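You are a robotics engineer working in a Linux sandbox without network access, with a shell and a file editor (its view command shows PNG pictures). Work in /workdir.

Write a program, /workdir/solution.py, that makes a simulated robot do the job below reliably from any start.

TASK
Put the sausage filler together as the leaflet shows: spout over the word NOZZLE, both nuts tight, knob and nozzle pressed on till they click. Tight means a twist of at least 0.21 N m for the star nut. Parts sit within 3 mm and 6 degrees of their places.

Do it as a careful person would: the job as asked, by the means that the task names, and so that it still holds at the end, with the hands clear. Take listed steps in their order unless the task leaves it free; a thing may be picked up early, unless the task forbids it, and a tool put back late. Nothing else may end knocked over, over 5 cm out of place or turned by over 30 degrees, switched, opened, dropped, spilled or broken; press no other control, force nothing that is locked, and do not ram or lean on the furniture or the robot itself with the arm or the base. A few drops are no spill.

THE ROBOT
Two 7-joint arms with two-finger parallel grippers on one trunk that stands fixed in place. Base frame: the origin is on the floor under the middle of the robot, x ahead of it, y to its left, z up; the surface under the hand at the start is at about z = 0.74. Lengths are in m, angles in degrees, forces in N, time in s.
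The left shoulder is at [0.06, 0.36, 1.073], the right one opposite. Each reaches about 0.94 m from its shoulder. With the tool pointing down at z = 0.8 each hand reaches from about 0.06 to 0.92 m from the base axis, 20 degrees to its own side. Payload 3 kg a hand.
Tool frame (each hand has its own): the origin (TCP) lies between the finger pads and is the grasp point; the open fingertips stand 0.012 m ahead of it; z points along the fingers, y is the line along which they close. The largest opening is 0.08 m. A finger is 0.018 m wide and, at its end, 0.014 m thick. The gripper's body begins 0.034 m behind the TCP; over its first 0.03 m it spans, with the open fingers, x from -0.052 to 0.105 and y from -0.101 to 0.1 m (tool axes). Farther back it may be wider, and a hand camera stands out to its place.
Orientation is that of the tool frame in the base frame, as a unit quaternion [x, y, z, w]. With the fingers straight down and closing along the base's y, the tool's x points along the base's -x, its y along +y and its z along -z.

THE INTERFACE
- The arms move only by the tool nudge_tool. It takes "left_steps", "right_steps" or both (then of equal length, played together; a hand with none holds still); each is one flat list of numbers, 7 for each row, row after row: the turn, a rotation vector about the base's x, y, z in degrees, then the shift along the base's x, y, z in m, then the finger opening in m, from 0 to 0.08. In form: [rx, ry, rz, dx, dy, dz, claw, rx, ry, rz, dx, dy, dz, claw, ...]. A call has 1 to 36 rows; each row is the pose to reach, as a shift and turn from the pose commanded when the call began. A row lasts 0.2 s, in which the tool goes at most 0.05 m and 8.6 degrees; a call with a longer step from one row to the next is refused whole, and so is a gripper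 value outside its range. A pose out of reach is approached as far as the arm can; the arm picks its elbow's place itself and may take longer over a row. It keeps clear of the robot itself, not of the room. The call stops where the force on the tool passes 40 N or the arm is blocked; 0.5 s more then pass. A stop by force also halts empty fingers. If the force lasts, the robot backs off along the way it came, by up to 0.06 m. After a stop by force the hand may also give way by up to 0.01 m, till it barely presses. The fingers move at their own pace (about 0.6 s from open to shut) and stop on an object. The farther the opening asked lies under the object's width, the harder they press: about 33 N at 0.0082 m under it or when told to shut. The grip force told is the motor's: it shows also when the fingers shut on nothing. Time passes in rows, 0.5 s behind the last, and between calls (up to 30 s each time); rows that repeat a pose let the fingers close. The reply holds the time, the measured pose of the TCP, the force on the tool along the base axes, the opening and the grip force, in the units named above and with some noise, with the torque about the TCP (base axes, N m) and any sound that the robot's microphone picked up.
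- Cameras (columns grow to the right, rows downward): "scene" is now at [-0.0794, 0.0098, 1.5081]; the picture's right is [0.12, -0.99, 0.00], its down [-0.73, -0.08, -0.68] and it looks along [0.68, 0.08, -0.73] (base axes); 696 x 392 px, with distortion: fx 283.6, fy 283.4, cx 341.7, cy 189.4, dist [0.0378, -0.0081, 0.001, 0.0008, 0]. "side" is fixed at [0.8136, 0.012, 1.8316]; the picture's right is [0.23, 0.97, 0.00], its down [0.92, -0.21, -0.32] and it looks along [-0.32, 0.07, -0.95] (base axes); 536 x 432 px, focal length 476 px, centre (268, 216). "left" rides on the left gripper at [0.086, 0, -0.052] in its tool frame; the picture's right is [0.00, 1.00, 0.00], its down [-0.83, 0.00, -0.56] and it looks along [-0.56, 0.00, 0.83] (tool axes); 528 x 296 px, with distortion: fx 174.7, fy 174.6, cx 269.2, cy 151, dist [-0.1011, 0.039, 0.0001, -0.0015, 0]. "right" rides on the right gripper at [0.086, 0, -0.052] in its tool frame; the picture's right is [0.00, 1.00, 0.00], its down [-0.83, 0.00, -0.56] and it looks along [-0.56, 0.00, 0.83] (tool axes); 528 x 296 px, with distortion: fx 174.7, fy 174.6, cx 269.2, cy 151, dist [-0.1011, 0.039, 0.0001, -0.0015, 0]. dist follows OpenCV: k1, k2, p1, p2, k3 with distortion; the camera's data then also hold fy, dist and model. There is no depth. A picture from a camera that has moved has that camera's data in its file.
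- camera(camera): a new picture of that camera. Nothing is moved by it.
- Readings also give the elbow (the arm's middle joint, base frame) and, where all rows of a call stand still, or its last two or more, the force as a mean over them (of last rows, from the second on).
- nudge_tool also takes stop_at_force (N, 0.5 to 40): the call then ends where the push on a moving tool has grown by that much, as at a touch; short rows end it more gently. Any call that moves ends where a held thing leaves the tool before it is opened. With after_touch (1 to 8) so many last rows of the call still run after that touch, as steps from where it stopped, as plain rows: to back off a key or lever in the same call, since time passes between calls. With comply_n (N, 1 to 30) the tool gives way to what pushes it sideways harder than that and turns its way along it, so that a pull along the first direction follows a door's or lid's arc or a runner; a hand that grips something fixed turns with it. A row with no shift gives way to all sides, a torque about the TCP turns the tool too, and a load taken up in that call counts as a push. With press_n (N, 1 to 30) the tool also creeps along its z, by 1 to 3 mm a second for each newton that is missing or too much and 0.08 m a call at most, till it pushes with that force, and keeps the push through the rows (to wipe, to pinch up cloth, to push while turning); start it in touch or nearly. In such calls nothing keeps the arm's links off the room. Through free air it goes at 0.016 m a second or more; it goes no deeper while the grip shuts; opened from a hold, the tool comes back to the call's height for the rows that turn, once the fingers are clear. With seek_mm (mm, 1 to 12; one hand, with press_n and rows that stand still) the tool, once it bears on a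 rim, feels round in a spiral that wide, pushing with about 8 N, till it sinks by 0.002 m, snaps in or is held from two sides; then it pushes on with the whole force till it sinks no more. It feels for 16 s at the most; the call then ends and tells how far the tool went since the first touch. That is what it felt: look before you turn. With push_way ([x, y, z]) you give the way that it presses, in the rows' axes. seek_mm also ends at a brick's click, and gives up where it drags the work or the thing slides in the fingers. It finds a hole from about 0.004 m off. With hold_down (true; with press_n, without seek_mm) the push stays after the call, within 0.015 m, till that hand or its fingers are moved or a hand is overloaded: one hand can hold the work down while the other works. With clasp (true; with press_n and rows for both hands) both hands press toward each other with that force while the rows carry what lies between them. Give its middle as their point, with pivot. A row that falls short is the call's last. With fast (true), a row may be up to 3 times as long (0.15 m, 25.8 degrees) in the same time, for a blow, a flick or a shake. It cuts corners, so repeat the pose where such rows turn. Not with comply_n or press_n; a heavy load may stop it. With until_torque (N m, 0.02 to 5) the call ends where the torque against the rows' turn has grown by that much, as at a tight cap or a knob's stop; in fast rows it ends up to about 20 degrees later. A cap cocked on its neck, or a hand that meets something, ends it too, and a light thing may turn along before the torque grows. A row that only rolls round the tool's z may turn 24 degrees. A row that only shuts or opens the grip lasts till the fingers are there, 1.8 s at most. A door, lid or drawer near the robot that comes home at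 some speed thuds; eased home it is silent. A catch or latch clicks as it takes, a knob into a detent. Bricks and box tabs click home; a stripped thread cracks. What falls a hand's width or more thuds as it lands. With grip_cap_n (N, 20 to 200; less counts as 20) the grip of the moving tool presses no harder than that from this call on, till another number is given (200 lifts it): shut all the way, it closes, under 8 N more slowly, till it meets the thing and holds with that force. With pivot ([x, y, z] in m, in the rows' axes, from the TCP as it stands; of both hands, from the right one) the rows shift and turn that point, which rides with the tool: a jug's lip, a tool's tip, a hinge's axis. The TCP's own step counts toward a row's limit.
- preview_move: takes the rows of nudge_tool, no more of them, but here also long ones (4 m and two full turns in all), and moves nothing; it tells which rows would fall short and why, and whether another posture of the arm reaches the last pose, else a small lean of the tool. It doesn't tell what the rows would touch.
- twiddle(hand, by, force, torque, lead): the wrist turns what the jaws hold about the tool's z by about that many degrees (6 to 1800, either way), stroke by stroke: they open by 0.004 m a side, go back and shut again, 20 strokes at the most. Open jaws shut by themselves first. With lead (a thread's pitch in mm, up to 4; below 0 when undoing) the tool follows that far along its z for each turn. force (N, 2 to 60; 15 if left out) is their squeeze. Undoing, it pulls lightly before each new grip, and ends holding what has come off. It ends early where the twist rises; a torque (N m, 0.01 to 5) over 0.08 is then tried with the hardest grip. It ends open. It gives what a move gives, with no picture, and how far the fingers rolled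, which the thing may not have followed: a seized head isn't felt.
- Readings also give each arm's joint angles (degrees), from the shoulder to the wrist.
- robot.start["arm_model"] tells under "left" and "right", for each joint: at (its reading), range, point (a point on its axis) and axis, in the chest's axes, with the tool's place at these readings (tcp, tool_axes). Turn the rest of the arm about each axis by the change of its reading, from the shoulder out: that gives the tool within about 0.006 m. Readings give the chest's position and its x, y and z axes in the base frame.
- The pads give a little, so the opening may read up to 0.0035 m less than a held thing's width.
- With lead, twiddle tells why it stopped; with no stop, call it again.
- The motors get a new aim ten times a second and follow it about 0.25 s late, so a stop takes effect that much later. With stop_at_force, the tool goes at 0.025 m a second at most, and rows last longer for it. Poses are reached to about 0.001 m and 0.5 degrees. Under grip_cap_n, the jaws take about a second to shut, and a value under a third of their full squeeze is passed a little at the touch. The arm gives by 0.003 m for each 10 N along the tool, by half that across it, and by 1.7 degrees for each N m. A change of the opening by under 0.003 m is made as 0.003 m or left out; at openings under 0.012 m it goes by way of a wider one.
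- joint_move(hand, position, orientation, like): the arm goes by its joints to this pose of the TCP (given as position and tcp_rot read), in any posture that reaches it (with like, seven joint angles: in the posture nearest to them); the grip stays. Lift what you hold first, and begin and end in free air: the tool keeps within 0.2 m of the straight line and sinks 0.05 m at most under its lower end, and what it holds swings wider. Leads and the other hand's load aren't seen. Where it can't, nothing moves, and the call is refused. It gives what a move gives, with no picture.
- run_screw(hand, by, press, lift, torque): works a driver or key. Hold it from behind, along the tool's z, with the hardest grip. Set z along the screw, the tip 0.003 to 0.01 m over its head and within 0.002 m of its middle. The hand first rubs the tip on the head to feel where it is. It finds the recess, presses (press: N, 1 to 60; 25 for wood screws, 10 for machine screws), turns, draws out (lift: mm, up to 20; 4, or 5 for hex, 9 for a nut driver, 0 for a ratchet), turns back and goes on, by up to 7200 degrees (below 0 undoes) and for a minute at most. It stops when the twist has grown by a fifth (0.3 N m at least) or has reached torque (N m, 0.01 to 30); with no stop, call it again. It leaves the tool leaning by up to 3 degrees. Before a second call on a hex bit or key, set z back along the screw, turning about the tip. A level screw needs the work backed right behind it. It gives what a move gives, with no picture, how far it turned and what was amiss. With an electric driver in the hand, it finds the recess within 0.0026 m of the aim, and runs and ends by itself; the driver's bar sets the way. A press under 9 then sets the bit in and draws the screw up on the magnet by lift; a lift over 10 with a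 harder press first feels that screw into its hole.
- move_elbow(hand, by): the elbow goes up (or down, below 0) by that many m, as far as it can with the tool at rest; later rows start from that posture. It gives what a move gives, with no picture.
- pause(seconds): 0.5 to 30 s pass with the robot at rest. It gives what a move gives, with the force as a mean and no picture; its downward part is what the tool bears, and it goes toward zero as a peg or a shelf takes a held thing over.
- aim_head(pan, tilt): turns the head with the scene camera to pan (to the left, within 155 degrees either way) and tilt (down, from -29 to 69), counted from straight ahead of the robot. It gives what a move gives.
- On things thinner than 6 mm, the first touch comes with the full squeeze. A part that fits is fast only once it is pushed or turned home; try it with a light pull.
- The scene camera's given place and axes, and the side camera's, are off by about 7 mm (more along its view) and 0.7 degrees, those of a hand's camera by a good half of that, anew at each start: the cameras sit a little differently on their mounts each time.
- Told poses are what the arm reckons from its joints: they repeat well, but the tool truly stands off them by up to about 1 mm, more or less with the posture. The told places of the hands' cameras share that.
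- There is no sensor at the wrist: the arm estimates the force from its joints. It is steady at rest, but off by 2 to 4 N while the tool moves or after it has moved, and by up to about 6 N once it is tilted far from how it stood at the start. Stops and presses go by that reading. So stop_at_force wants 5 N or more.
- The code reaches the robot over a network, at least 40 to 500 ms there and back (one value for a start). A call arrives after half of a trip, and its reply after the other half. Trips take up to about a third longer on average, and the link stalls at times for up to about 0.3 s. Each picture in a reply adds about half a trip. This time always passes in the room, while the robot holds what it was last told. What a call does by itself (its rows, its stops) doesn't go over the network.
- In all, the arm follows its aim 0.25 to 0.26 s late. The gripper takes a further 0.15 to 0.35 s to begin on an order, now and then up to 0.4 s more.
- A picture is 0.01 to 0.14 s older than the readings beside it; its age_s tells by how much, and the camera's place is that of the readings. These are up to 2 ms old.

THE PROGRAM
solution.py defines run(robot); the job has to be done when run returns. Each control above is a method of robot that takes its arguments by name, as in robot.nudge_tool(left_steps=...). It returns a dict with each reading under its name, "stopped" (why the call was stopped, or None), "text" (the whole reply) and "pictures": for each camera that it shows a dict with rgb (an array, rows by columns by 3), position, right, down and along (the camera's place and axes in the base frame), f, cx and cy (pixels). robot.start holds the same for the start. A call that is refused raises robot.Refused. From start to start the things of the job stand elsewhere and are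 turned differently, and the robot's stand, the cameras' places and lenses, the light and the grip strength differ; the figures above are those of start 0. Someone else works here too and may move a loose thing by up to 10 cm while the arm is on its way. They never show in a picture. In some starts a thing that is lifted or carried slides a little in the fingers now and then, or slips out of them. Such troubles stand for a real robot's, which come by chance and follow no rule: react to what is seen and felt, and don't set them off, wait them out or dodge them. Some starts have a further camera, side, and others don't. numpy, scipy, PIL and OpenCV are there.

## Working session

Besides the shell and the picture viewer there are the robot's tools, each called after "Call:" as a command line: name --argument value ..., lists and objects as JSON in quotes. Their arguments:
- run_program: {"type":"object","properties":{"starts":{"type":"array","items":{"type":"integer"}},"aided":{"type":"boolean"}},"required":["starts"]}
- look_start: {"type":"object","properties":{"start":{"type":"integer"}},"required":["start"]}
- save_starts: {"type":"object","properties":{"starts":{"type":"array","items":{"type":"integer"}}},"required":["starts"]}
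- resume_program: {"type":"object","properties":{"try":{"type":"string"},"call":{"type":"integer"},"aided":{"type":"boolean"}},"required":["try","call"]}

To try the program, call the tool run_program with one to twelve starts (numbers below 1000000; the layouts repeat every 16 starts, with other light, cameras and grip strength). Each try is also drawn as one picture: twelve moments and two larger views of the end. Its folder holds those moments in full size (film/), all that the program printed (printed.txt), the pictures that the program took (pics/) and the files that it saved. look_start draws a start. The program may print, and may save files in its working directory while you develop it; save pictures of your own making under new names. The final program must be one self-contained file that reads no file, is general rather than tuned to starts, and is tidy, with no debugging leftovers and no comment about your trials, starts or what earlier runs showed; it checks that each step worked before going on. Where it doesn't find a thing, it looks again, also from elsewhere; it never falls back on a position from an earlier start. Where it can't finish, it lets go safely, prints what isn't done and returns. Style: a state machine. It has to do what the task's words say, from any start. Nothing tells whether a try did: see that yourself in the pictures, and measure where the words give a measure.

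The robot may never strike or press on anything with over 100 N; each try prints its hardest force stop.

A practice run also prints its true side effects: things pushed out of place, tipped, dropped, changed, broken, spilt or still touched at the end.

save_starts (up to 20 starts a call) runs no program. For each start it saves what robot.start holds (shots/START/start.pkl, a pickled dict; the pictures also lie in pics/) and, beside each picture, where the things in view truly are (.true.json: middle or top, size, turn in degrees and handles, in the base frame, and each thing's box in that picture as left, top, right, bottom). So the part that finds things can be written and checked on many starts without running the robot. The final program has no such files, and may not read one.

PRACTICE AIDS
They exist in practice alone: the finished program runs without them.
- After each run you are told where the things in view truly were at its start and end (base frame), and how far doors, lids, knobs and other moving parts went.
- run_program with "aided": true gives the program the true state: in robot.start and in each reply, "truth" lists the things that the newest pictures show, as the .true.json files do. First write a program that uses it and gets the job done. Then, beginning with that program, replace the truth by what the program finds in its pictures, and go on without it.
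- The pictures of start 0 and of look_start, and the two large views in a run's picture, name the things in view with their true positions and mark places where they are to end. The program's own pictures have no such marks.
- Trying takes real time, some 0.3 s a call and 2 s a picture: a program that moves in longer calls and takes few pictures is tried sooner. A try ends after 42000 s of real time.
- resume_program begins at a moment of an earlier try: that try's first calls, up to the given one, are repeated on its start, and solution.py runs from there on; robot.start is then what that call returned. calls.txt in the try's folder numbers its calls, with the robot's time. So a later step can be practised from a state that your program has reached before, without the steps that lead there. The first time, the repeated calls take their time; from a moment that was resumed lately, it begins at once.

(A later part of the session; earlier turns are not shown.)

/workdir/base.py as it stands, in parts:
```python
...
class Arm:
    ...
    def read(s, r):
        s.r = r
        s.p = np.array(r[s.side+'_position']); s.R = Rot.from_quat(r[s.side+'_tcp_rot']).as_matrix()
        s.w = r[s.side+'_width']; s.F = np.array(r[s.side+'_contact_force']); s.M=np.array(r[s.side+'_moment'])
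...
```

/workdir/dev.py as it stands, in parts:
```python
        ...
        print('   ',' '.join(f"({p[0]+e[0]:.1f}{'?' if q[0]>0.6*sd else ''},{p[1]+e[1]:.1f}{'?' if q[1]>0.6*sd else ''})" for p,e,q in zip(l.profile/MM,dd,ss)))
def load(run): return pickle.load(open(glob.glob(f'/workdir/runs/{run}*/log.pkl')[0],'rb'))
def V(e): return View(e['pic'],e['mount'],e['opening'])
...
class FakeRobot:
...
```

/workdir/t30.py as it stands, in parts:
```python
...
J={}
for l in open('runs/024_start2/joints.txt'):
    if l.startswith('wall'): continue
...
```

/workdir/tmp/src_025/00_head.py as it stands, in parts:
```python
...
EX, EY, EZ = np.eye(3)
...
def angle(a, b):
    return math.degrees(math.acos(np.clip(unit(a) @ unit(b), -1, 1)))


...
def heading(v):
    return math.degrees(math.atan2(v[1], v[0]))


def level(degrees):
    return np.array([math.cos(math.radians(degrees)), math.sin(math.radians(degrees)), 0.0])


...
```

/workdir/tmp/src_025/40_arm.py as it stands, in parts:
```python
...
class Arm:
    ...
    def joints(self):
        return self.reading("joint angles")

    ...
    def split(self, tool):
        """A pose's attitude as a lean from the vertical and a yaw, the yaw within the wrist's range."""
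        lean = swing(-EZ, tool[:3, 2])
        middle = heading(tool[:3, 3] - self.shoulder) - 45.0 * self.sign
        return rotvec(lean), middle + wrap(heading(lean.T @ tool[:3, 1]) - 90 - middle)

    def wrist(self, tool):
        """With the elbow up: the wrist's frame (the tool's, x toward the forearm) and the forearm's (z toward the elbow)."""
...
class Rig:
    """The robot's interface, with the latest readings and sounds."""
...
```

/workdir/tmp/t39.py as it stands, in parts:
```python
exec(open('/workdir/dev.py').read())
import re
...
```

```bash
cd /workdir && export OMP_NUM_THREADS=1 && cat > tmp/t40.py <<'E'
exec(open('/workdir/dev.py').read())
import re
rows=[]
for d in sorted(glob.glob('runs/025_start*')):
    k=int(d.split('start')[1]); L=pickle.load(open(d+'/log.pkl','rb')); rig=Rig(FakeRobot(k%16)); J={}
    for l in open(d+'/joints.txt'):
        if l[0]!='w': w=re.sub(r'[\[\]]',' ',l).split(); J[int(w[0])]=(w[1],np.array(w[5:12],float))
    for i,e in enumerate(L):
        if e['side']=='scene' or e['n']-1 not in J or J[e['n']-1][0]!=e['side'][0]: continue
        a=getattr(rig,e['side']); t=e['tool']; w,f=a.wrist(t); b=heading(f[:3,3]-a.shoulder)
        rows.append((k,i,e['side'][0],np.round(t[:3,3],2),round(angle(t[:3,2],-EZ)),round(angle(t[:3,2],-f[:3,2])),round(angle(w[:3,1],level(b+90))),round(np.linalg.norm(f[:3,3]-a.shoulder),2),J[e['n']-1][1].astype(int)))
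pickle.dump(rows,open('tmp/jrows.pkl','wb')); print(len(rows))
seen=set()
for r in sorted(rows,key=lambda r:r[-1][5]):
    if (r[0],r[1]//6) not in seen and len(seen)<22: seen.add((r[0],r[1]//6)); print(r)
print('twist'); seen=set()
for r in sorted(rows,key=lambda r:-max(r[6],abs(r[-1][4]))):
    if (r[0],r[1]//6) not in seen and len(seen)<10: seen.add((r[0],r[1]//6)); print(r)
E
python3 tmp/t40.py | sed 's/array//g; s/np.float64//g'
```

```text
2035
(3, 185, 'r', ([ 0.57, -0.04,  0.79]), 30, 9, 62, (0.47), ([  6,  39,  23, 129,  -5, -12, -26]))
(14, 43, 'l', ([0.72, 0.38, 0.8 ]), 31, 2, 24, (0.5), ([ -9,  40,  10, 120,  14, -11, -21]))
(3, 186, 'r', ([ 0.58, -0.04,  0.81]), 30, 9, 58, (0.47), ([  5,  36,  24, 130,  -6, -11, -25]))
(13, 195, 'r', ([0.49, 0.1 , 0.79]), 31, 10, 58, (0.49), ([ 73,  41, -31, 123, -36, -10,  66]))
(11, 176, 'l', ([0.41, 0.03, 0.79]), 26, 17, 69, (0.38), ([ 94,  34, -49, 147, -33,  -9,  85]))
(8, 185, 'l', ([0.41, 0.03, 0.79]), 28, 19, 71, (0.38), ([ 94,  35, -53, 141, -69,  -6, 120]))
(8, 186, 'l', ([0.41, 0.03, 0.81]), 28, 19, 68, (0.37), ([ 99,  32, -55, 147, -42,  -6,  95]))
(10, 137, 'r', ([0.36, 0.05, 0.79]), 16, 8, 11, (0.38), ([ 52,  25,   6, 142,  28,  -4, -31]))
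(6, 52, 'l', ([0.77, 0.45, 0.8 ]), 31, 10, 14, (0.56), ([-13,  47,   6, 105,   3,  -3, -12]))
(11, 180, 'l', ([0.42, 0.03, 0.83]), 25, 20, 55, (0.37), ([ 95,  25, -51, 148, -34,  -1,  81]))
(14, 168, 'r', ([0.51, 0.03, 0.79]), 26, 22, 50, (0.47), ([ 73,  38, -32, 127, -22,   2,  71]))
(2, 108, 'l', ([ 0.33, -0.03,  0.79]), 51, 45, 91, (0.38), ([-46, -55, 114, 142, -65,   2, -31]))
(10, 174, 'r', ([ 0.45, -0.07,  0.87]), 30, 1, 58, (0.34), ([  63,   14,  -18,  138,  118,    3, -114]))
(11, 23, 'r', ([ 0.64, -0.04,  0.82]), 25, 14, 14, (0.51), ([ 25,  37,   0, 115, -35,   4,  40]))
(11, 157, 'r', ([ 0.66, -0.16,  0.8 ]), 20, 17, 11, (0.49), ([ 23,  36,  -5, 120,  -8,   4,  18]))
(6, 200, 'l', ([0.56, 0.13, 0.79]), 26, 9, 58, (0.43), ([ 25,  30,  -7, 126, -92,   4, 110]))
(8, 192, 'l', ([0.47, 0.03, 0.83]), 23, 21, 44, (0.4), ([ 72,  23, -34, 140, -35,   4,  77]))
(10, 44, 'l', ([0.37, 0.36, 0.8 ]), 0, 18, 0, (0.23), ([  7,   4,  -5, 170,   4,   5, -80]))
(13, 199, 'r', ([0.56, 0.03, 0.79]), 27, 23, 46, (0.51), ([ 62,  40, -25, 118, -29,   5,  73]))
(7, 155, 'r', ([ 0.41, -0.29,  0.79]), 1, 18, 0, (0.27), ([  6,  11,   3, 163,  -7,   5,  13]))
(8, 131, 'r', ([ 0.36, -0.28,  0.8 ]), 0, 18, 0, (0.23), ([ 12,   4,   3, 170,  -3,   5, -19]))
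(10, 99, 'r', ([ 0.36, -0.3 ,  0.8 ]), 0, 18, 0, (0.23), ([ 55,   5, -36, 171,  24,   6, -41]))
twist
(10, 176, 'r', ([ 0.45, -0.08,  0.79]), 31, 1, 115, (0.41), ([  68,   27,  -25,  134,  136,   13, -130]))
(12, 160, 'l', ([0.46, 0.13, 0.79]), 26, 11, 81, (0.37), ([ -57,   80,   74,  147, -125,   75,  100]))
(12, 162, 'l', ([0.48, 0.13, 0.79]), 26, 12, 75, (0.38), ([ -56,   80,   74,  144, -123,   75,   99]))
(6, 200, 'l', ([0.56, 0.13, 0.79]), 26, 9, 58, (0.43), ([ 25,  30,  -7, 126, -92,   4, 110]))
(2, 108, 'l', ([ 0.33, -0.03,  0.79]), 51, 45, 91, (0.38), ([-46, -55, 114, 142, -65,   2, -31]))
(15, 24, 'l', ([ 0.38, -0.07,  0.81]), 38, 34, 70, (0.43), ([ 43,  26,  15, 130, -88,  37, -46]))
(2, 107, 'l', ([ 0.33, -0.03,  0.83]), 52, 46, 87, (0.37), ([-44, -48, 110, 144, -66,   7, -36]))
(11, 174, 'l', ([0.4 , 0.03, 0.84]), 26, 20, 55, (0.35), ([ 14,  14,  26, 143, -84,  21, 116]))
(15, 23, 'l', ([ 0.38, -0.07,  0.85]), 38, 36, 65, (0.42), ([ 40,  20,  18, 132, -83,  38, -51]))
(7, 194, 'l', ([ 0.53, -0.07,  0.79]), 33, 26, 61, (0.51), ([ 39,  36,   3, 113, -81,  24, 117]))
```

```bash
cd /workdir && python3 sm.py 025_start4 -v | cut -c1-250; sed -n '/== SHOVE/,/== PLAN/p' runs/025_start4/log.txt | grep -v camera | cut -c1-150 | tail -32 | head -18; grep "closely\|locate ring" runs/025_start4/log.txt | cut -c1-150;  python3 sm.py 025_start15 -v | cut -c1-200 | sed -n '1,3p;9,20p'; tail -12 runs/025_start15/log.txt | cut -c1-150; python3 sm.py 025_start11 -v | cut -c1-200 | sed -n '1,3p;11,20p'
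```

```text
025_start4 SEARCH:nozzle SHOVE:nozzle SEARCH:nozzle SHOVE:nozzle 
  0:head/l room35 L(0.29 z-0.4 yaw0.7) PINCH SEARCH:nozzle 
  1:ring/l room40 !!the ring slipped out of the fingers RECOVER L(0.12 z13.1) SEARCH:ring GIVE_UP
== SHOVE step0 nozzle
#39 t109 nud r  p[ 768.9 -102.4  950.9] F[-0.1, 0.3, 0.3] w0.0447 
  follow nozzle [0.64, 0.64] [ 785.6 -106.2  756.7] ax[-0.162  0.982 -0.096] yaw99.3 err[-0. -0.  2.] tilt96/95
#41 t112 nud r  p[ 768.  -102.3  829.2] F[-0.3, 1.0, 2.3] w0.0447 
  follow nozzle [0.68, 0.69] [ 785.7 -105.8  756.7] ax[-0.157  0.983 -0.096] yaw99.1 err[0. 0. 2.] tilt96/95
#43 t114 nud r  p[ 769.5 -102.9  794.5] F[0.5, 0.4, 1.3] w0.0447 
  follow nozzle [0.67, 0.67] [ 785.8 -105.6  756.7] ax[-0.157  0.983 -0.096] yaw99.0 err[0. 0. 2.] tilt96/95
#45 t116 nud r stop_at_force=10 p[ 768.1 -101.7  789.7] F[0.3, -0.2, 1.3] w0.0447 
#46 t118 nud r stop_at_force=10 p[ 769.4 -102.5  789.8] F[0.4, 0.3, 1.8] w0.0447 
#47 t121 nud r stop_at_force=7.0 p[ 768.7 -102.5  767.1] F[-0.8, -0.3, 5.3] w0.0447 
#48 t128 nud r press_n=8.0 p[ 771.6 -157.2  767. ] F[-3.7, 2.5, 10.1] w0.0452 
#49 t129 nud r  p[ 771.5 -160.   767.7] F[0.1, 0.8, 0.5] w0.0447 
#50 t131 nud r  p[ 772.4 -157.1  772.9] F[0.7, -0.1, 0.8] w0.0447 
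#51 t133 nud r  p[ 771.9 -156.5  832.7] F[-0.6, 0.3, 1.0] w0.0447 
== PLAN step0 after call 51
== SHOVE step0 nozzle
#60 t174 nud r  p[ 771.1 -135.3  955.2] F[0.4, 0.4, 0.5] w0.0798 
#61 t175 nud r  p[ 771.9 -138.3  950.9] F[-0.4, 0.7, 1.0] w0.0798 
  closely nozzle True 0.5 [ 785.5 -105.3  756.7] ax[-0.154  0.983 -0.096] yaw98.9 err[-0.  1.  2.] tilt96/95
  closely nozzle True 0.06 [ 790.5 -125.7  756.7] ax[-0.32   0.942 -0.096] yaw108.8 err[-0.  0.  2.] tilt96/95
  closely nozzle True 0.06 [ 802.7 -161.4  756.7] ax[-0.353  0.931 -0.096] yaw110.8 err[-0.  0.  2.] tilt96/95
  locate ring 0.12 off [-0.2 -0.1 13.1] ax[0.012 0.038 0.999] yaw-0.6 3
  closely ring True 0.06 [639.5 -27.3 814.7] ax[0.366 0.47  0.803] yaw-123.8 err[ 0.  1. -0.] tilt37/36
025_start15 SEARCH:bar SEARCH:nozzle 
  0:nozzle/l/relay room11 lean15 SET_DOWN SEARCH:nozzle 
  0:head/l room50 L(0.32 z-0.5 yaw0.7) PINCH 
  4:bar/r room28 L(0.28 z-0.9) 
  5:bush/l room48 L(0.37 z1.1) 
  6:nut/r room17 seek L(0.37 z5.4) SCREW GIVE_UP
  nut gap 1.4 spin 10
#442 t994 nud r  p[542.9 -23.6 948.3] F[2.7, -1.0, -0.5] w0.048 
#443 t996 nud r  p[543.5 -24.9 947.5] F[0.3, 1.0, -0.6] w0.048 
#444 t1016 twi r by=224.43 lead=1.25 p[543.5 -24.6 947. ] F[0.1, 0.1, -0.7] w0.048 fingers rolled: 224.0 | strokes: 3
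#445 camera right [140]
  stand True [0.48, 0.48] [542.7  34.  751.9] ax[0. 0. 1.] yaw0.4 err[-0.  3.  1.] tilt0/0 tyaw1.0
  nut gap 0.0 spin 71
#446 t1018 nud r  p[543.  -25.1 986.7] F[3.3, 0.0, -0.8] w0.048 
== PLAN step7 after call 446
== GIVE_UP step7 nut
#447 t1022 nud r stop_at_force=15 p[ 543.3  -24.7 1031.9] F[0.8, 0.1, -0.2] w0.048 
#448 t1027 nud r  p[ 620.3 -581.7 1070.6] F[1.6, -1.8, -0.1] w0.048 
025_start11 SEARCH:nozzle SHOVE:nozzle SEARCH:nozzle SHOVE:nozzle 
  0:head/l room24 L(0.34 z-0.7 yaw1.3) PINCH SEARCH:nozzle 
  1:ring/l room37 L(0.34 z0.6) 
  8:knob/r room34 <snap> L(0.36 z-0.3) SHOVE:nozzle SEARCH:nozzle 
  9:nozzle/r/relay room13 lean15 SET_DOWN SEARCH:nozzle 
  9:nozzle/l room38 lean30 seek <snap> L(0.42 z0.9) REVIEW L(0.39 z0.1) L(0.40 z-0.5) L(0.37 z-0.6) L(0.47 z0.1)
```

```bash
cd /workdir && ls && wc -l src/*.py
```

```text
base.py
build.sh
cal0.py
dev.py
devlog.py
ed.py
exp
lg.sh
mont.py
pics
runs
see.py
shots
sm.py
solution.py
src
start0
t1.py
t10.py
t11.py
t12.py
t13.py
t14.py
t15.py
t16.py
t17.py
t18.py
t19.py
t2.py
t20.py
t21.py
t22.py
t23.py
t24.py
t25.py
t26.py
t27.py
t28.py
t3.py
t30.py
t31.py
t32.py
t33.py
t34.py
t3b.py
t4.py
t5.py
t6.py
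t7.py
t8.py
t9.py
tmp
up.py
   109 src/00_head.py
   169 src/10_shapes.py
    58 src/15_parts.py
   206 src/20_view.py
   141 src/25_calib.py
   160 src/30_scene.py
   231 src/35_find.py
   194 src/40_arm.py
   326 src/45_plan.py
   321 src/50_worker.py
   648 src/60_job.py
  2563 total
```

```bash
cd /workdir && cat src/60_job.py | head -520
```

```text
# ---------------------------------------------------------------- the job

HOME = 2 * MM
PITCH = 1.25
NUT_GRIP, NUT_OPENING = 23 * MM, 47 * MM
STROKE = 108.0
MOST_TWIST = 0.7
BRACE, DRAG = 29.0, 8.0
MOST_ROUNDS = 30


class State(Enum):
    SURVEY = auto()
    PLAN = auto()
    SEARCH = auto()
    SHOVE = auto()
    PICK = auto()
    SET_DOWN = auto()
    AIM = auto()
    INSERT = auto()
    CHECK = auto()
    PINCH = auto()
    PRESS = auto()
    SCREW = auto()
    RECOVER = auto()
    REVIEW = auto()
    GIVE_UP = auto()
    END = auto()


class Job(Worker):
    """The state machine. Each state is the method of its name and returns the next state."""

    def __init__(self, robot):
        super().__init__(robot)
        self.done = 0
        self.part = self.choice = self.shove_plan = self.helper = self.rotation = self.base_on_stand = None
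        self.offered, self.trouble = False, None
        self.clicks, self.felt = 0, NEVER
        self.counts = Counter()

    def run(self):
        state = State.SURVEY
        while state is not State.END:
            try:
                state = getattr(self, state.name.lower())()
            except (Setback, self.rig.robot.Refused) as trouble:
                print(f"{state.name.lower()}: {trouble}")
                state, self.trouble = State.RECOVER, trouble

    @property
    def step(self):
        return STEPS[min(self.done, len(STEPS) - 1)]

    def tally(self, *what):
        """Counts one more of these within the present step, and tells how many there have been."""
        self.counts[(self.done, *what)] += 1
        return self.counts[(self.done, *what)]

    # ------------------------------------------------------------ finding and choosing

    def survey(self):
        groups = self.sweep(self.glimpse_stand())
        self.scene = self.take_stock(groups, self.calibrate(groups))
        return State.PLAN

    def plan(self):
        if self.done == len(STEPS):
            return State.REVIEW
        if self.tally("rounds") > MOST_ROUNDS:
            return State.GIVE_UP
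        if self.hand.wound:
            self.park(self.hand)
        scene, self.offered = self.scene, False
        parts = self.parts_in_order()
        for thing in [scene.stand, *parts]:
            if not thing.sure and (thing in (scene.stand, parts[0]) or self.tally("doubts", id(thing)) <= 2):
                self.part = thing
                return State.SEARCH
        if self.on_its_way(parts[0].pose):
            self.part, self.offered = parts[0], True
            return State.CHECK
        if self.done == 0:
            for k, part in list(enumerate(parts))[1:]:
                if part.sure and self.counts[0, "settled", k] < 2:
                    self.tally("settled", k)
                    later = self.best_plan(scene.after(STEPS[:k], parts[:k]), STEPS[k], part)
                    state = None if later and later.room >= AMPLE else self.make_room(STEPS[k], part, later)
                    if state:
                        return state
                    self.tally("settled", k)
        self.part, self.choice = parts[0], self.best_plan(scene, self.step, parts[0])
        if self.choice:
            return State.PICK
        return self.make_room(self.step, parts[0]) or self.clear_away(parts[0]) or State.GIVE_UP

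    def parts_in_order(self):
        """The loose parts, one for each step that is still to come."""
        left = sorted(self.scene.loose, key=lambda thing: 9.0 if thing.pose is None else thing.pose[1, 3] - self.on_its_way(thing.pose))
        parts = []
        for step in STEPS[self.done:]:
            parts.append(next(thing for thing in left if thing.kind == step.kind and thing not in parts))
        return parts

    def best_plan(self, scene, step, part):
        """Straight into the seat where there is room for that, else by way of a better place on the board."""
        planner = Planner(scene, self.arms, part)
        direct = planner.plan(step, True)
        if direct and direct.cost < 20 and (direct.room >= AMPLE or self.counts[self.done, "moved", id(part)] >= 2):
            return direct
        return max(filter(None, (direct, planner.plan(step, False))), default=None,
                   key=lambda plan: (min(plan.room, AMPLE), -plan.cost + 8 * plan.direct))

    def make_room(self, step, part, later=None):
        """The state that brings an awkward part to a better place now, or None."""
        planner = Planner(self.scene, self.arms, part)
        self.part, self.choice = part, planner.plan(step, False)
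        room = self.choice.room if self.choice else 0.0
        if part.kind == "nozzle" and room < AMPLE and self.tally("shoves") <= 8:
            self.shove_plan = planner.shove()
            if self.shove_plan:
                return State.SHOVE
        return State.PICK if room > (later.room + MM if later else 0) else None

    def clear_away(self, part):
        """The state that moves the part's nearest neighbour out of the way, or None."""
        near = [thing for thing in self.scene.loose if thing is not part and thing.sure and flat(thing.middle - part.middle) < 0.14]
        for thing in sorted(near, key=lambda thing: flat(thing.middle - part.middle)):
            self.part, self.choice = thing, Planner(self.scene, self.arms, thing).plan(None, False)
            if self.choice:
                return State.PICK
        return None

    def search(self):
        part, scene, mistaken = self.part, self.scene, []
        if part is scene.stand:
            return State.PLAN if self.refind_stand() or self.tally("lost stand") < 3 else State.GIVE_UP
        if self.look_closely(part):
            return State.PLAN
        for _ in range(2):
            self.look_everywhere(part, mistaken)
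            if self.look_closely(part):
                return State.PLAN
            mistaken += [part.pose] * (part.pose is not None)
        part.pose = scene.stand.pose
        scene.drop(part)
        return State.PLAN if self.tally("lost", id(part)) < 3 else State.GIVE_UP

    # ------------------------------------------------------------ handling loose parts

    def come_over(self, arm, grasp, opening):
        """Brings the hand to just over its pose on the part, looking on the way; False if things have changed."""
        part, views = self.part, []
        for height in (None, HOVER, 0.025):
            tool = part.pose @ grasp
            if height is None:
                self.travel(arm, raised(tool, max(self.scene.loose_top() + 0.03 - tool[2, 3], 0.1)), opening)
            else:
                self.go(arm, raised(tool, height), step=0.02)
            views.append(arm.look())
            if height is None:
                doubts = sum(not thing.sure for thing in self.scene.loose)
                self.notice_changes(views[0], part)
                if sum(not thing.sure for thing in self.scene.loose) > doubts and self.tally("changes") <= 2:
                    return False
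                if part.kind == "head" and abs(spout_turn(part.pose, views, self.scene.others(part))) > 20 and self.tally("turned") <= 2:
                    part.sure = False
                    return False
            if not self.follow(part, views[-2:], 0.15 if height == 0.025 else 0.28):
                return False
        return True

    def shove(self):
        """Pushes the lying part along: by an end with the shut fingers, or bearing on it with an open one."""
        _, arm, tool, opening, shift = self.shove_plan
        part = self.part
        behind = inverse(part.pose) @ tool
        if not self.come_over(arm, behind, opening):
            return State.PLAN
        tool, part.sure = part.pose @ behind, False
        self.edge_to(arm, raised(tool, 0.02))
        touched = self.feel(arm, raised(tool, -5 * MM if opening else 0), step=2.5 * MM)
        if arm.position[2] < tool[2, 3] + 3 * MM:
            start = arm.pose
            if opening:
                arm.play([start] * 6 + arm.path([shifted(start, shift)], 3 * MM), press_n=DRAG, push_way=[0.0, 0.0, -1.0])
            else:
                self.feel(arm, raised(shifted(start, shift), touched * MM), 6, 4 * MM)
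            part.pose = shifted(part.pose, (arm.position - start[:3, 3] - unit(shift) * RUN_UP) * (1, 1, 0))
            self.go(arm, shifted(arm.pose, EZ * 6 * MM if opening else -unit(shift) * 4 * MM), step=3 * MM)
        self.go(arm, raised(arm.pose, HOVER), step=0.015)
        self.counts[self.done, "settled", len(STEPS) - 1] = 0
        return State.PLAN

    def pick(self):
        arm, grasp, part = self.choice.arm, self.choice.grasp, self.part
        part.failed.append((arm, part.pose @ grasp.pose))
        if not self.come_over(arm, grasp.pose, min(grasp.width + PLAY, OPEN)):
            part.failed.pop()
            return State.PLAN
        tool = part.pose @ grasp.pose
        self.edge_to(arm, raised(tool, 0.025))
        if self.feel(arm, tool, step=2.5 * MM):
            if arm.position[2] > tool[2, 3] + 2 * MM:
                raise Setback(f"the fingers met something on their way to the {part.kind}")
            self.go(arm, raised(arm.pose, MM))
        arm.grip(0.0)
        if arm.opening > grasp.width + 6 * MM:
            arm.grip(0.0)
        if not 0.4 * grasp.width < arm.opening < grasp.width + 6 * MM:
            raise Setback(f"the fingers didn't shut on the {part.kind}")
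        self.load = load = Load(arm, part, held_by(grasp._replace(pose=inverse(part.pose) @ arm.pose)))
        stuck = self.feel(arm, raised(arm.pose, 0.04), 11, 5 * MM)
        if stuck or self.see_load(arm.look()) < SEEN:
            self.land(load.source)
            raise Setback(f"the {part.kind} doesn't come up")
        return State.AIM if self.choice.direct else State.SET_DOWN

    def set_down(self):
        """Sets the held part on a free place, else back where it was, else on whatever is under it."""
        load, arm = self.load, self.load.arm
        planner = Planner(self.scene, self.arms, load.part)
        spots = planner.spots()
        self.tally("moved", id(load.part))
        load.landings += 1
        tool = planner.put_down(arm, load.held, load.width, spots)[1] if load.landings == 1 else None
        if tool is not None:
            self.travel(arm, raised(tool, HOVER))
            for last in (False, True):
                self.see_load(arm.look())
                better = planner.put_down(arm, load.held, load.width, spots)[1]
                if better is not None and turn_between(better, tool) < 20 and flat(better[:3, 3] - tool[:3, 3]) < 0.03:
                    tool = better
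                if not last:
                    self.go(arm, raised(tool, 0.02), step=0.015)
            load.part.failed = load.part.failed[:-1] if not self.choice.direct else load.part.failed
        elif load.landings <= 2:
            tool = load.source
            self.travel(arm, raised(tool, 0.03))
        else:
            tool = raised(arm.pose, self.scene.table_top - arm.position[2])
        self.land(tool)
        return State.PLAN

    def land(self, tool):
        """Lowers the held part till it bears on something, about at this pose of the hand, and lets it go."""
        arm, part = self.load.arm, self.load.part
        self.feel(arm, raised(tool, -8 * MM), 6, 2 * MM)
        self.go(arm, raised(arm.pose, 0.7 * MM))
        part.sure = False
        self.let_go()

    # ------------------------------------------------------------ fitting

    def tool_for(self, out):
        """The tool's pose that has the held part this far out of its seat."""
        seat = self.scene.seat(self.step)
        return aligned(self.step.kind, shifted(seat, seat[:3, 2] * out), self.load.held, self.rotation)

    def way_left(self, place):
        """How far a part at this place still has to go in."""
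        return (inverse(self.scene.seat(self.step)) @ place)[2, 3]

    def on_its_way(self, place):
        """Whether a part at this place sits in its seat or squarely on the way into it."""
        step, off = self.step, inverse(self.scene.seat(self.step)) @ place
        return bool(flat(off[:3, 3]) < (0.015 if step.kind == "plunger" else 6 * MM) and -6 * MM < off[2, 3] < step.clear + 2 * MM
                    and angle(off[:3, 2], EZ) < 10 and (step.kind != "head" or abs(heading(off[:3, 0])) < 12))

    def see_seat(self, views):
        """Refines the held part from the newest view, and its seat from all the views since the stand last moved."""
        scene = self.scene
        self.see_load(views[-1])
        before, base = scene.stand.pose, scene.base(self.step)
        base.pose = before @ self.base_on_stand
        shown = self.track_stand(views[-1:])
        if len(views) == 1 and not shown:
            raise Setback("the stand isn't where it was")
        if shown and flat(scene.stand.pose[:3, 3] - before[:3, 3]) > 4 * MM:
            del views[:-1]
        self.track_stand(views)
        scene.stand.sure = True
        if base is not scene.stand:
            base.pose = fit(base.shape, base.pose, views, leeway([0.3 * MM, 0.3 * MM, 0.05 * MM], [0.05, 0.05, 0.7]),
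                            scene.others(base), (2, 1.5, 1.2))

    def aim(self):
        step, load, arm = self.step, self.load, self.load.arm
        tool = Planner(self.scene, self.arms, load.part).seating(arm, step, load.held)[1]
        if tool is None or self.tally("aims") % 4 == 0:
            return State.SET_DOWN
        self.rotation = tool[:3, :3]
        self.base_on_stand = inverse(self.scene.stand.pose) @ self.scene.base(step).pose
        over = self.tool_for(step.clear + 0.015)
        if step.kind == "nozzle":
            watch = raised(over, 0.05)
        else:
            rise = max(self.scene.rods_cleared - (over @ load.held)[2, 3], 0)
            watch = max((shifted(over, over[:3, 1] * aside + EZ * rise) for aside in (0.05, -0.05, 0.0)),
                        key=lambda t: min(arm.slack(t), 0.01) * 20 - flat(t[:3, 3] - arm.position))
        if not self.helper:
            self.travel(arm, watch)
        views = [arm.look()]
        self.see_seat(views)
        if step.kind == "nozzle":
            self.brace()
            self.edge_to(arm, watch)
            views.append(arm.look())
            self.see_seat(views)
        else:
            self.go(arm, raised(self.tool_for(step.clear + 0.015), rise), step=0.025)
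        for out in dict.fromkeys((step.clear + 0.01, step.clear + 4 * MM)):
            self.edge_to(arm, self.tool_for(out))
            views.append(arm.look())
            self.see_seat(views)
        return State.INSERT

    def brace(self):
        """Has the free hand hold the filler down by its knob, so that it doesn't slide off."""
        if not self.helper:
            busy = self.hand
            knob = next(thing for thing in self.scene.fitted if thing.kind == "knob")
            bearing = Planner(self.scene, [self.other(busy)], knob, [busy]).bearing(STEPS[-2])
            if bearing:
                self.helper, tool, opening = bearing
                self.travel(self.helper, raised(tool, 0.02), opening, [busy])
                self.feel(self.helper, raised(tool, -5 * MM))
                self.helper.push(BRACE, -EZ, hold_down=True)

    def unbrace(self):
        if self.helper:
            helper, self.helper = self.helper, None
            helper.relax(-EZ)
            self.go(helper, raised(helper.pose, 0.04), step=0.015)
            self.park(helper, [self.other(helper)])

    def insert(self):
        step, load, arm = self.step, self.load, self.load.arm
        way = -self.scene.seat(step)[:3, 2]
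        self.edge_to(arm, self.tool_for(step.clear + 3 * MM))
        if step.clear > step.mouth:
            self.feel(arm, self.tool_for(step.mouth + 3 * MM), step=3 * MM)
        self.offered, self.felt = True, NEVER
        load.part.failed = []
        if not (self.hop_in(way) if step.kind == "plunger" else self.seek_in(way)):
            self.go(arm, shifted(arm.pose, -way * (step.clear + 0.015 - self.way_left(load.pose))), step=5 * MM)
            self.offered = False
            return State.AIM
        if step.push:
            self.push_home(arm, step.push, way, self.way_left(load.pose))
        if step.kind == "nut":
            self.twiddle(arm, 360)
        else:
            self.see_load(arm.look())
        if step.kind == "ring":
            self.go(arm, raised(arm.pose, MM))
        self.let_go(-arm.pose[:3, 2])
        return State.CHECK

    def seek_in(self, way):
        """Takes the part through the seat's mouth, feeling round for it if need be; tells whether it went in."""
        step, load, arm = self.step, self.load, self.load.arm
        entered = max(step.mouth - 2.5 * MM, step.short + 3 * MM)
        self.feel(arm, self.tool_for(step.short - 4 * MM))
        if self.way_left(load.pose) < entered:
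            return True
        arm.push(8, way, seek_mm=4)
        self.mind_load()
        arm.relax(way)
        self.see_load(arm.look())
        left = self.way_left(load.pose)
        if left < entered and not step.push:
            self.feel(arm, shifted(arm.pose, way * max(left - step.short + 4 * MM, MM)))
        return left < entered

    def hop_in(self, way):
        """The same for the long plunger, which would tip in the fingers if it were rubbed on the rim."""
        step, load, arm = self.step, self.load, self.load.arm
        for aside in [np.zeros(3)] + [level(degrees) * 1.7 * MM for degrees in (0, 180, 60, 240, 120, 300)]:
            self.edge_to(arm, shifted(self.tool_for(step.mouth + 3 * MM), aside))
            self.feel(arm, shifted(self.tool_for(step.mouth - 0.012), aside))
            if self.way_left(load.pose) > step.mouth - 6 * MM:
                arm.push(step.push, way, 1.0)
                self.mind_load()
                arm.relax(way)
            if self.way_left(load.pose) < step.mouth - 6 * MM:
                return True
            self.go(arm, raised(arm.pose, 5 * MM))
            self.see_load(arm.look())
        return False

    def push_home(self, arm, force, way, left):
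        """Presses on till the part clicks or goes no farther."""
        start, clicks = arm.position, self.rig.clicks
        for _ in range(10):
            before = arm.position
            arm.push(force, way, 2.0 if left > 0.02 else 1.0)
            self.mind_load()
            if self.rig.clicks > clicks or (arm.position - before) @ way < 0.7 * MM or (arm.position - start) @ way > left + 5 * MM:
                break
        arm.relax(way)

    def locate(self, step, part, views):
        """The part's place on its way into its seat, or where the hand left it, and how well it shows there."""
        seat, others = self.scene.seat(step), self.scene.others(part)
        shape = SHAPES["rod"] if part.kind == "plunger" else part.shape

        def shown(place):
            """Bright steel is known by its edges alone; of the plunger's rod, the more that stands out, the more it counts."""
            if part.kind == "plunger":
                bare, seated = (sum(len(outline_in(view, shape, t, others, 240)[0]) + 1 for view in views) for t in (place, seat))
                return SEEN + (0.8 * agreement(shape, place, views, others) - SEEN) * bare / seated
            if part.kind == "barrel":
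                return 0.47 * agreement(shape, place, views, others)
            return merit(part.kind, place, views, others, 0.5)

        spins = range(0, 72, 9) if step.kind == "nut" else [0]
        guesses = [spun(shifted(seat, seat[:3, 2] * out), spin) for out in np.arange(0, step.clear + MM, 2 * MM) for spin in spins]
        prior = leeway([MM, MM, 2 * MM], [2, 2, 4], seat[:3, :3])
        places = [fit(shape, guess, views, prior, others, (3, 2, 1.5, 1.2)) for guess in (max(guesses, key=shown), part.pose)]
        in_line, left_there = ((place, shown(place)) for place in places)
        return left_there if left_there[1] > 1.15 * in_line[1] else in_line

    def check(self):
        """Sees where the part came to rest: in its seat, on its way in, or elsewhere."""
        step, part, scene = self.step, self.part, self.scene
        views = [self.hand.look()]
        self.unbrace()
        views += self.views_of(apply(scene.seat(step), part.shape.cloud), part, 2)
        if not self.track_stand(views):
            return State.PLAN
        place, score = self.locate(step, part, views)
        part.sure = score > SEEN
        if part.sure:
            part.pose, part.fell = place, False
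        elif not part.fell:
            scene.drop(part)
        if not (part.sure and self.on_its_way(place)):
            return State.PLAN
        if step.kind == "nut":
            return State.SCREW
        seat = scene.seat(step)
        off = inverse(seat) @ place
        left = min(off[2, 3], self.felt)
        if step.kind in ("knob", "nozzle"):
            home = self.rig.clicks > self.clicks and left < 2 * HOME
        else:
            home = left < (4 * HOME if step.kind == "ring" else HOME) and angle(off[:3, 2], EZ) < 4
        if not home:
            if self.tally("presses") <= 3:
                return State.PRESS
            if left > 3 * MM or angle(off[:3, 2], EZ) > 6:
                return State.GIVE_UP
        part.pose = spun(seat @ pose(off[:3, 3] * (1, 1, 0) * (step.base == "stand")), heading(off[:3, 0]))
        return State.PINCH if step.kind == "head" else self.advance()

    def pinch(self):
        """Brings the spout right over the word by shutting the fingers on it, which turns the head in its seat."""
        scene, head = self.scene, self.part
        straight = pose(head.pose[:3, 3], scene.stand.pose[:3, :3])
        planner = Planner(scene, self.arms, head)
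        ways = [(arm, straight @ at_mm(-49, 0, 21.5, attitude(yaw, tilt))) for arm in self.arms for yaw in (0, 180) for tilt in (0, 12)]
        cost, arm, tool = min(((planner.strain(arm, tool, 0.04) + 2 * (arm is not self.hand), arm, tool) for arm, tool in ways),
                              key=lambda way: way[0])
        if cost == NEVER:
            return self.clear_away(head) or self.advance()
        self.travel(arm, raised(tool, 0.04), 0.04)
        self.edge_to(arm, raised(tool, 0.025))
        self.edge_to(arm, tool)
        arm.grip(0.0)
        width = arm.opening
        arm.grip(0.04)
        self.go(arm, raised(tool, 0.045), step=0.015)
        if not 0.012 < width < 0.023:
            head.sure = False
            return State.PLAN
        head.pose = straight
        return self.advance()

    def advance(self):
        self.scene.loose.remove(self.part)
        self.scene.fitted.append(self.part)
        self.done, self.clicks, self.felt = self.done + 1, self.rig.clicks, NEVER
        self.scene.struck_at = self.scene.board_top
        return State.PLAN

    def press(self):
        """Presses the part home with the fingertips."""
        step, scene = self.step, self.scene
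        bearing = Planner(scene, self.arms, self.part).bearing(step)
        if bearing is None:
            return State.CHECK
        arm, tool, opening = bearing
        way = -scene.seat(step)[:3, 2]
        self.travel(arm, shifted(tool, -way * 0.015), opening)
        if step.kind == "nozzle":
            self.brace()
        if self.feel(arm, shifted(tool, way * 0.01)):
            self.push_home(arm, min(step.push + 6, 30), way, self.way_left(self.part.pose))
            if step.kind != "nozzle":
                self.felt = self.way_left(shifted(self.part.pose, arm.position - tool[:3, 3]))
        self.go(arm, shifted(arm.pose, -way * 0.015), raised(shifted(arm.pose, -way * 0.015), 0.04), step=0.01)
        return State.CHECK

    # ------------------------------------------------------------ the nuts

    def twiddle(self, arm, degrees):
        self.rig.call("twiddle", hand=arm.side, by=float(degrees), lead=PITCH)
        arm.claw = arm.opening

    def see_nut(self, arm, nut):
        """How far the nut's foot stands over the bar, and how the nut is turned on the stand."""
        scene, view = self.scene, arm.look()
        others = scene.others(nut)
        guess = search(nut.shape, [spun(nut.pose, spin) for spin in range(0, 72, 6)], [view],
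                       lattice((MM, MM), (MM, MM), (3 * MM, 0.5 * MM)), others)[0]
        nut.pose = fit(nut.shape, guess, [view], leeway([0.4 * MM, 0.4 * MM, 2 * MM], [0.3, 0.3, 5]), others, (2, 1.5, 1.2))
        if merit("nut", nut.pose, [view], others) < 0.7 * SEEN or not self.track_stand([view]):
            raise Setback("the nut doesn't show on its rod")
        return self.way_left(nut.pose), heading((inverse(scene.stand.pose) @ nut.pose)[:3, 0])
```

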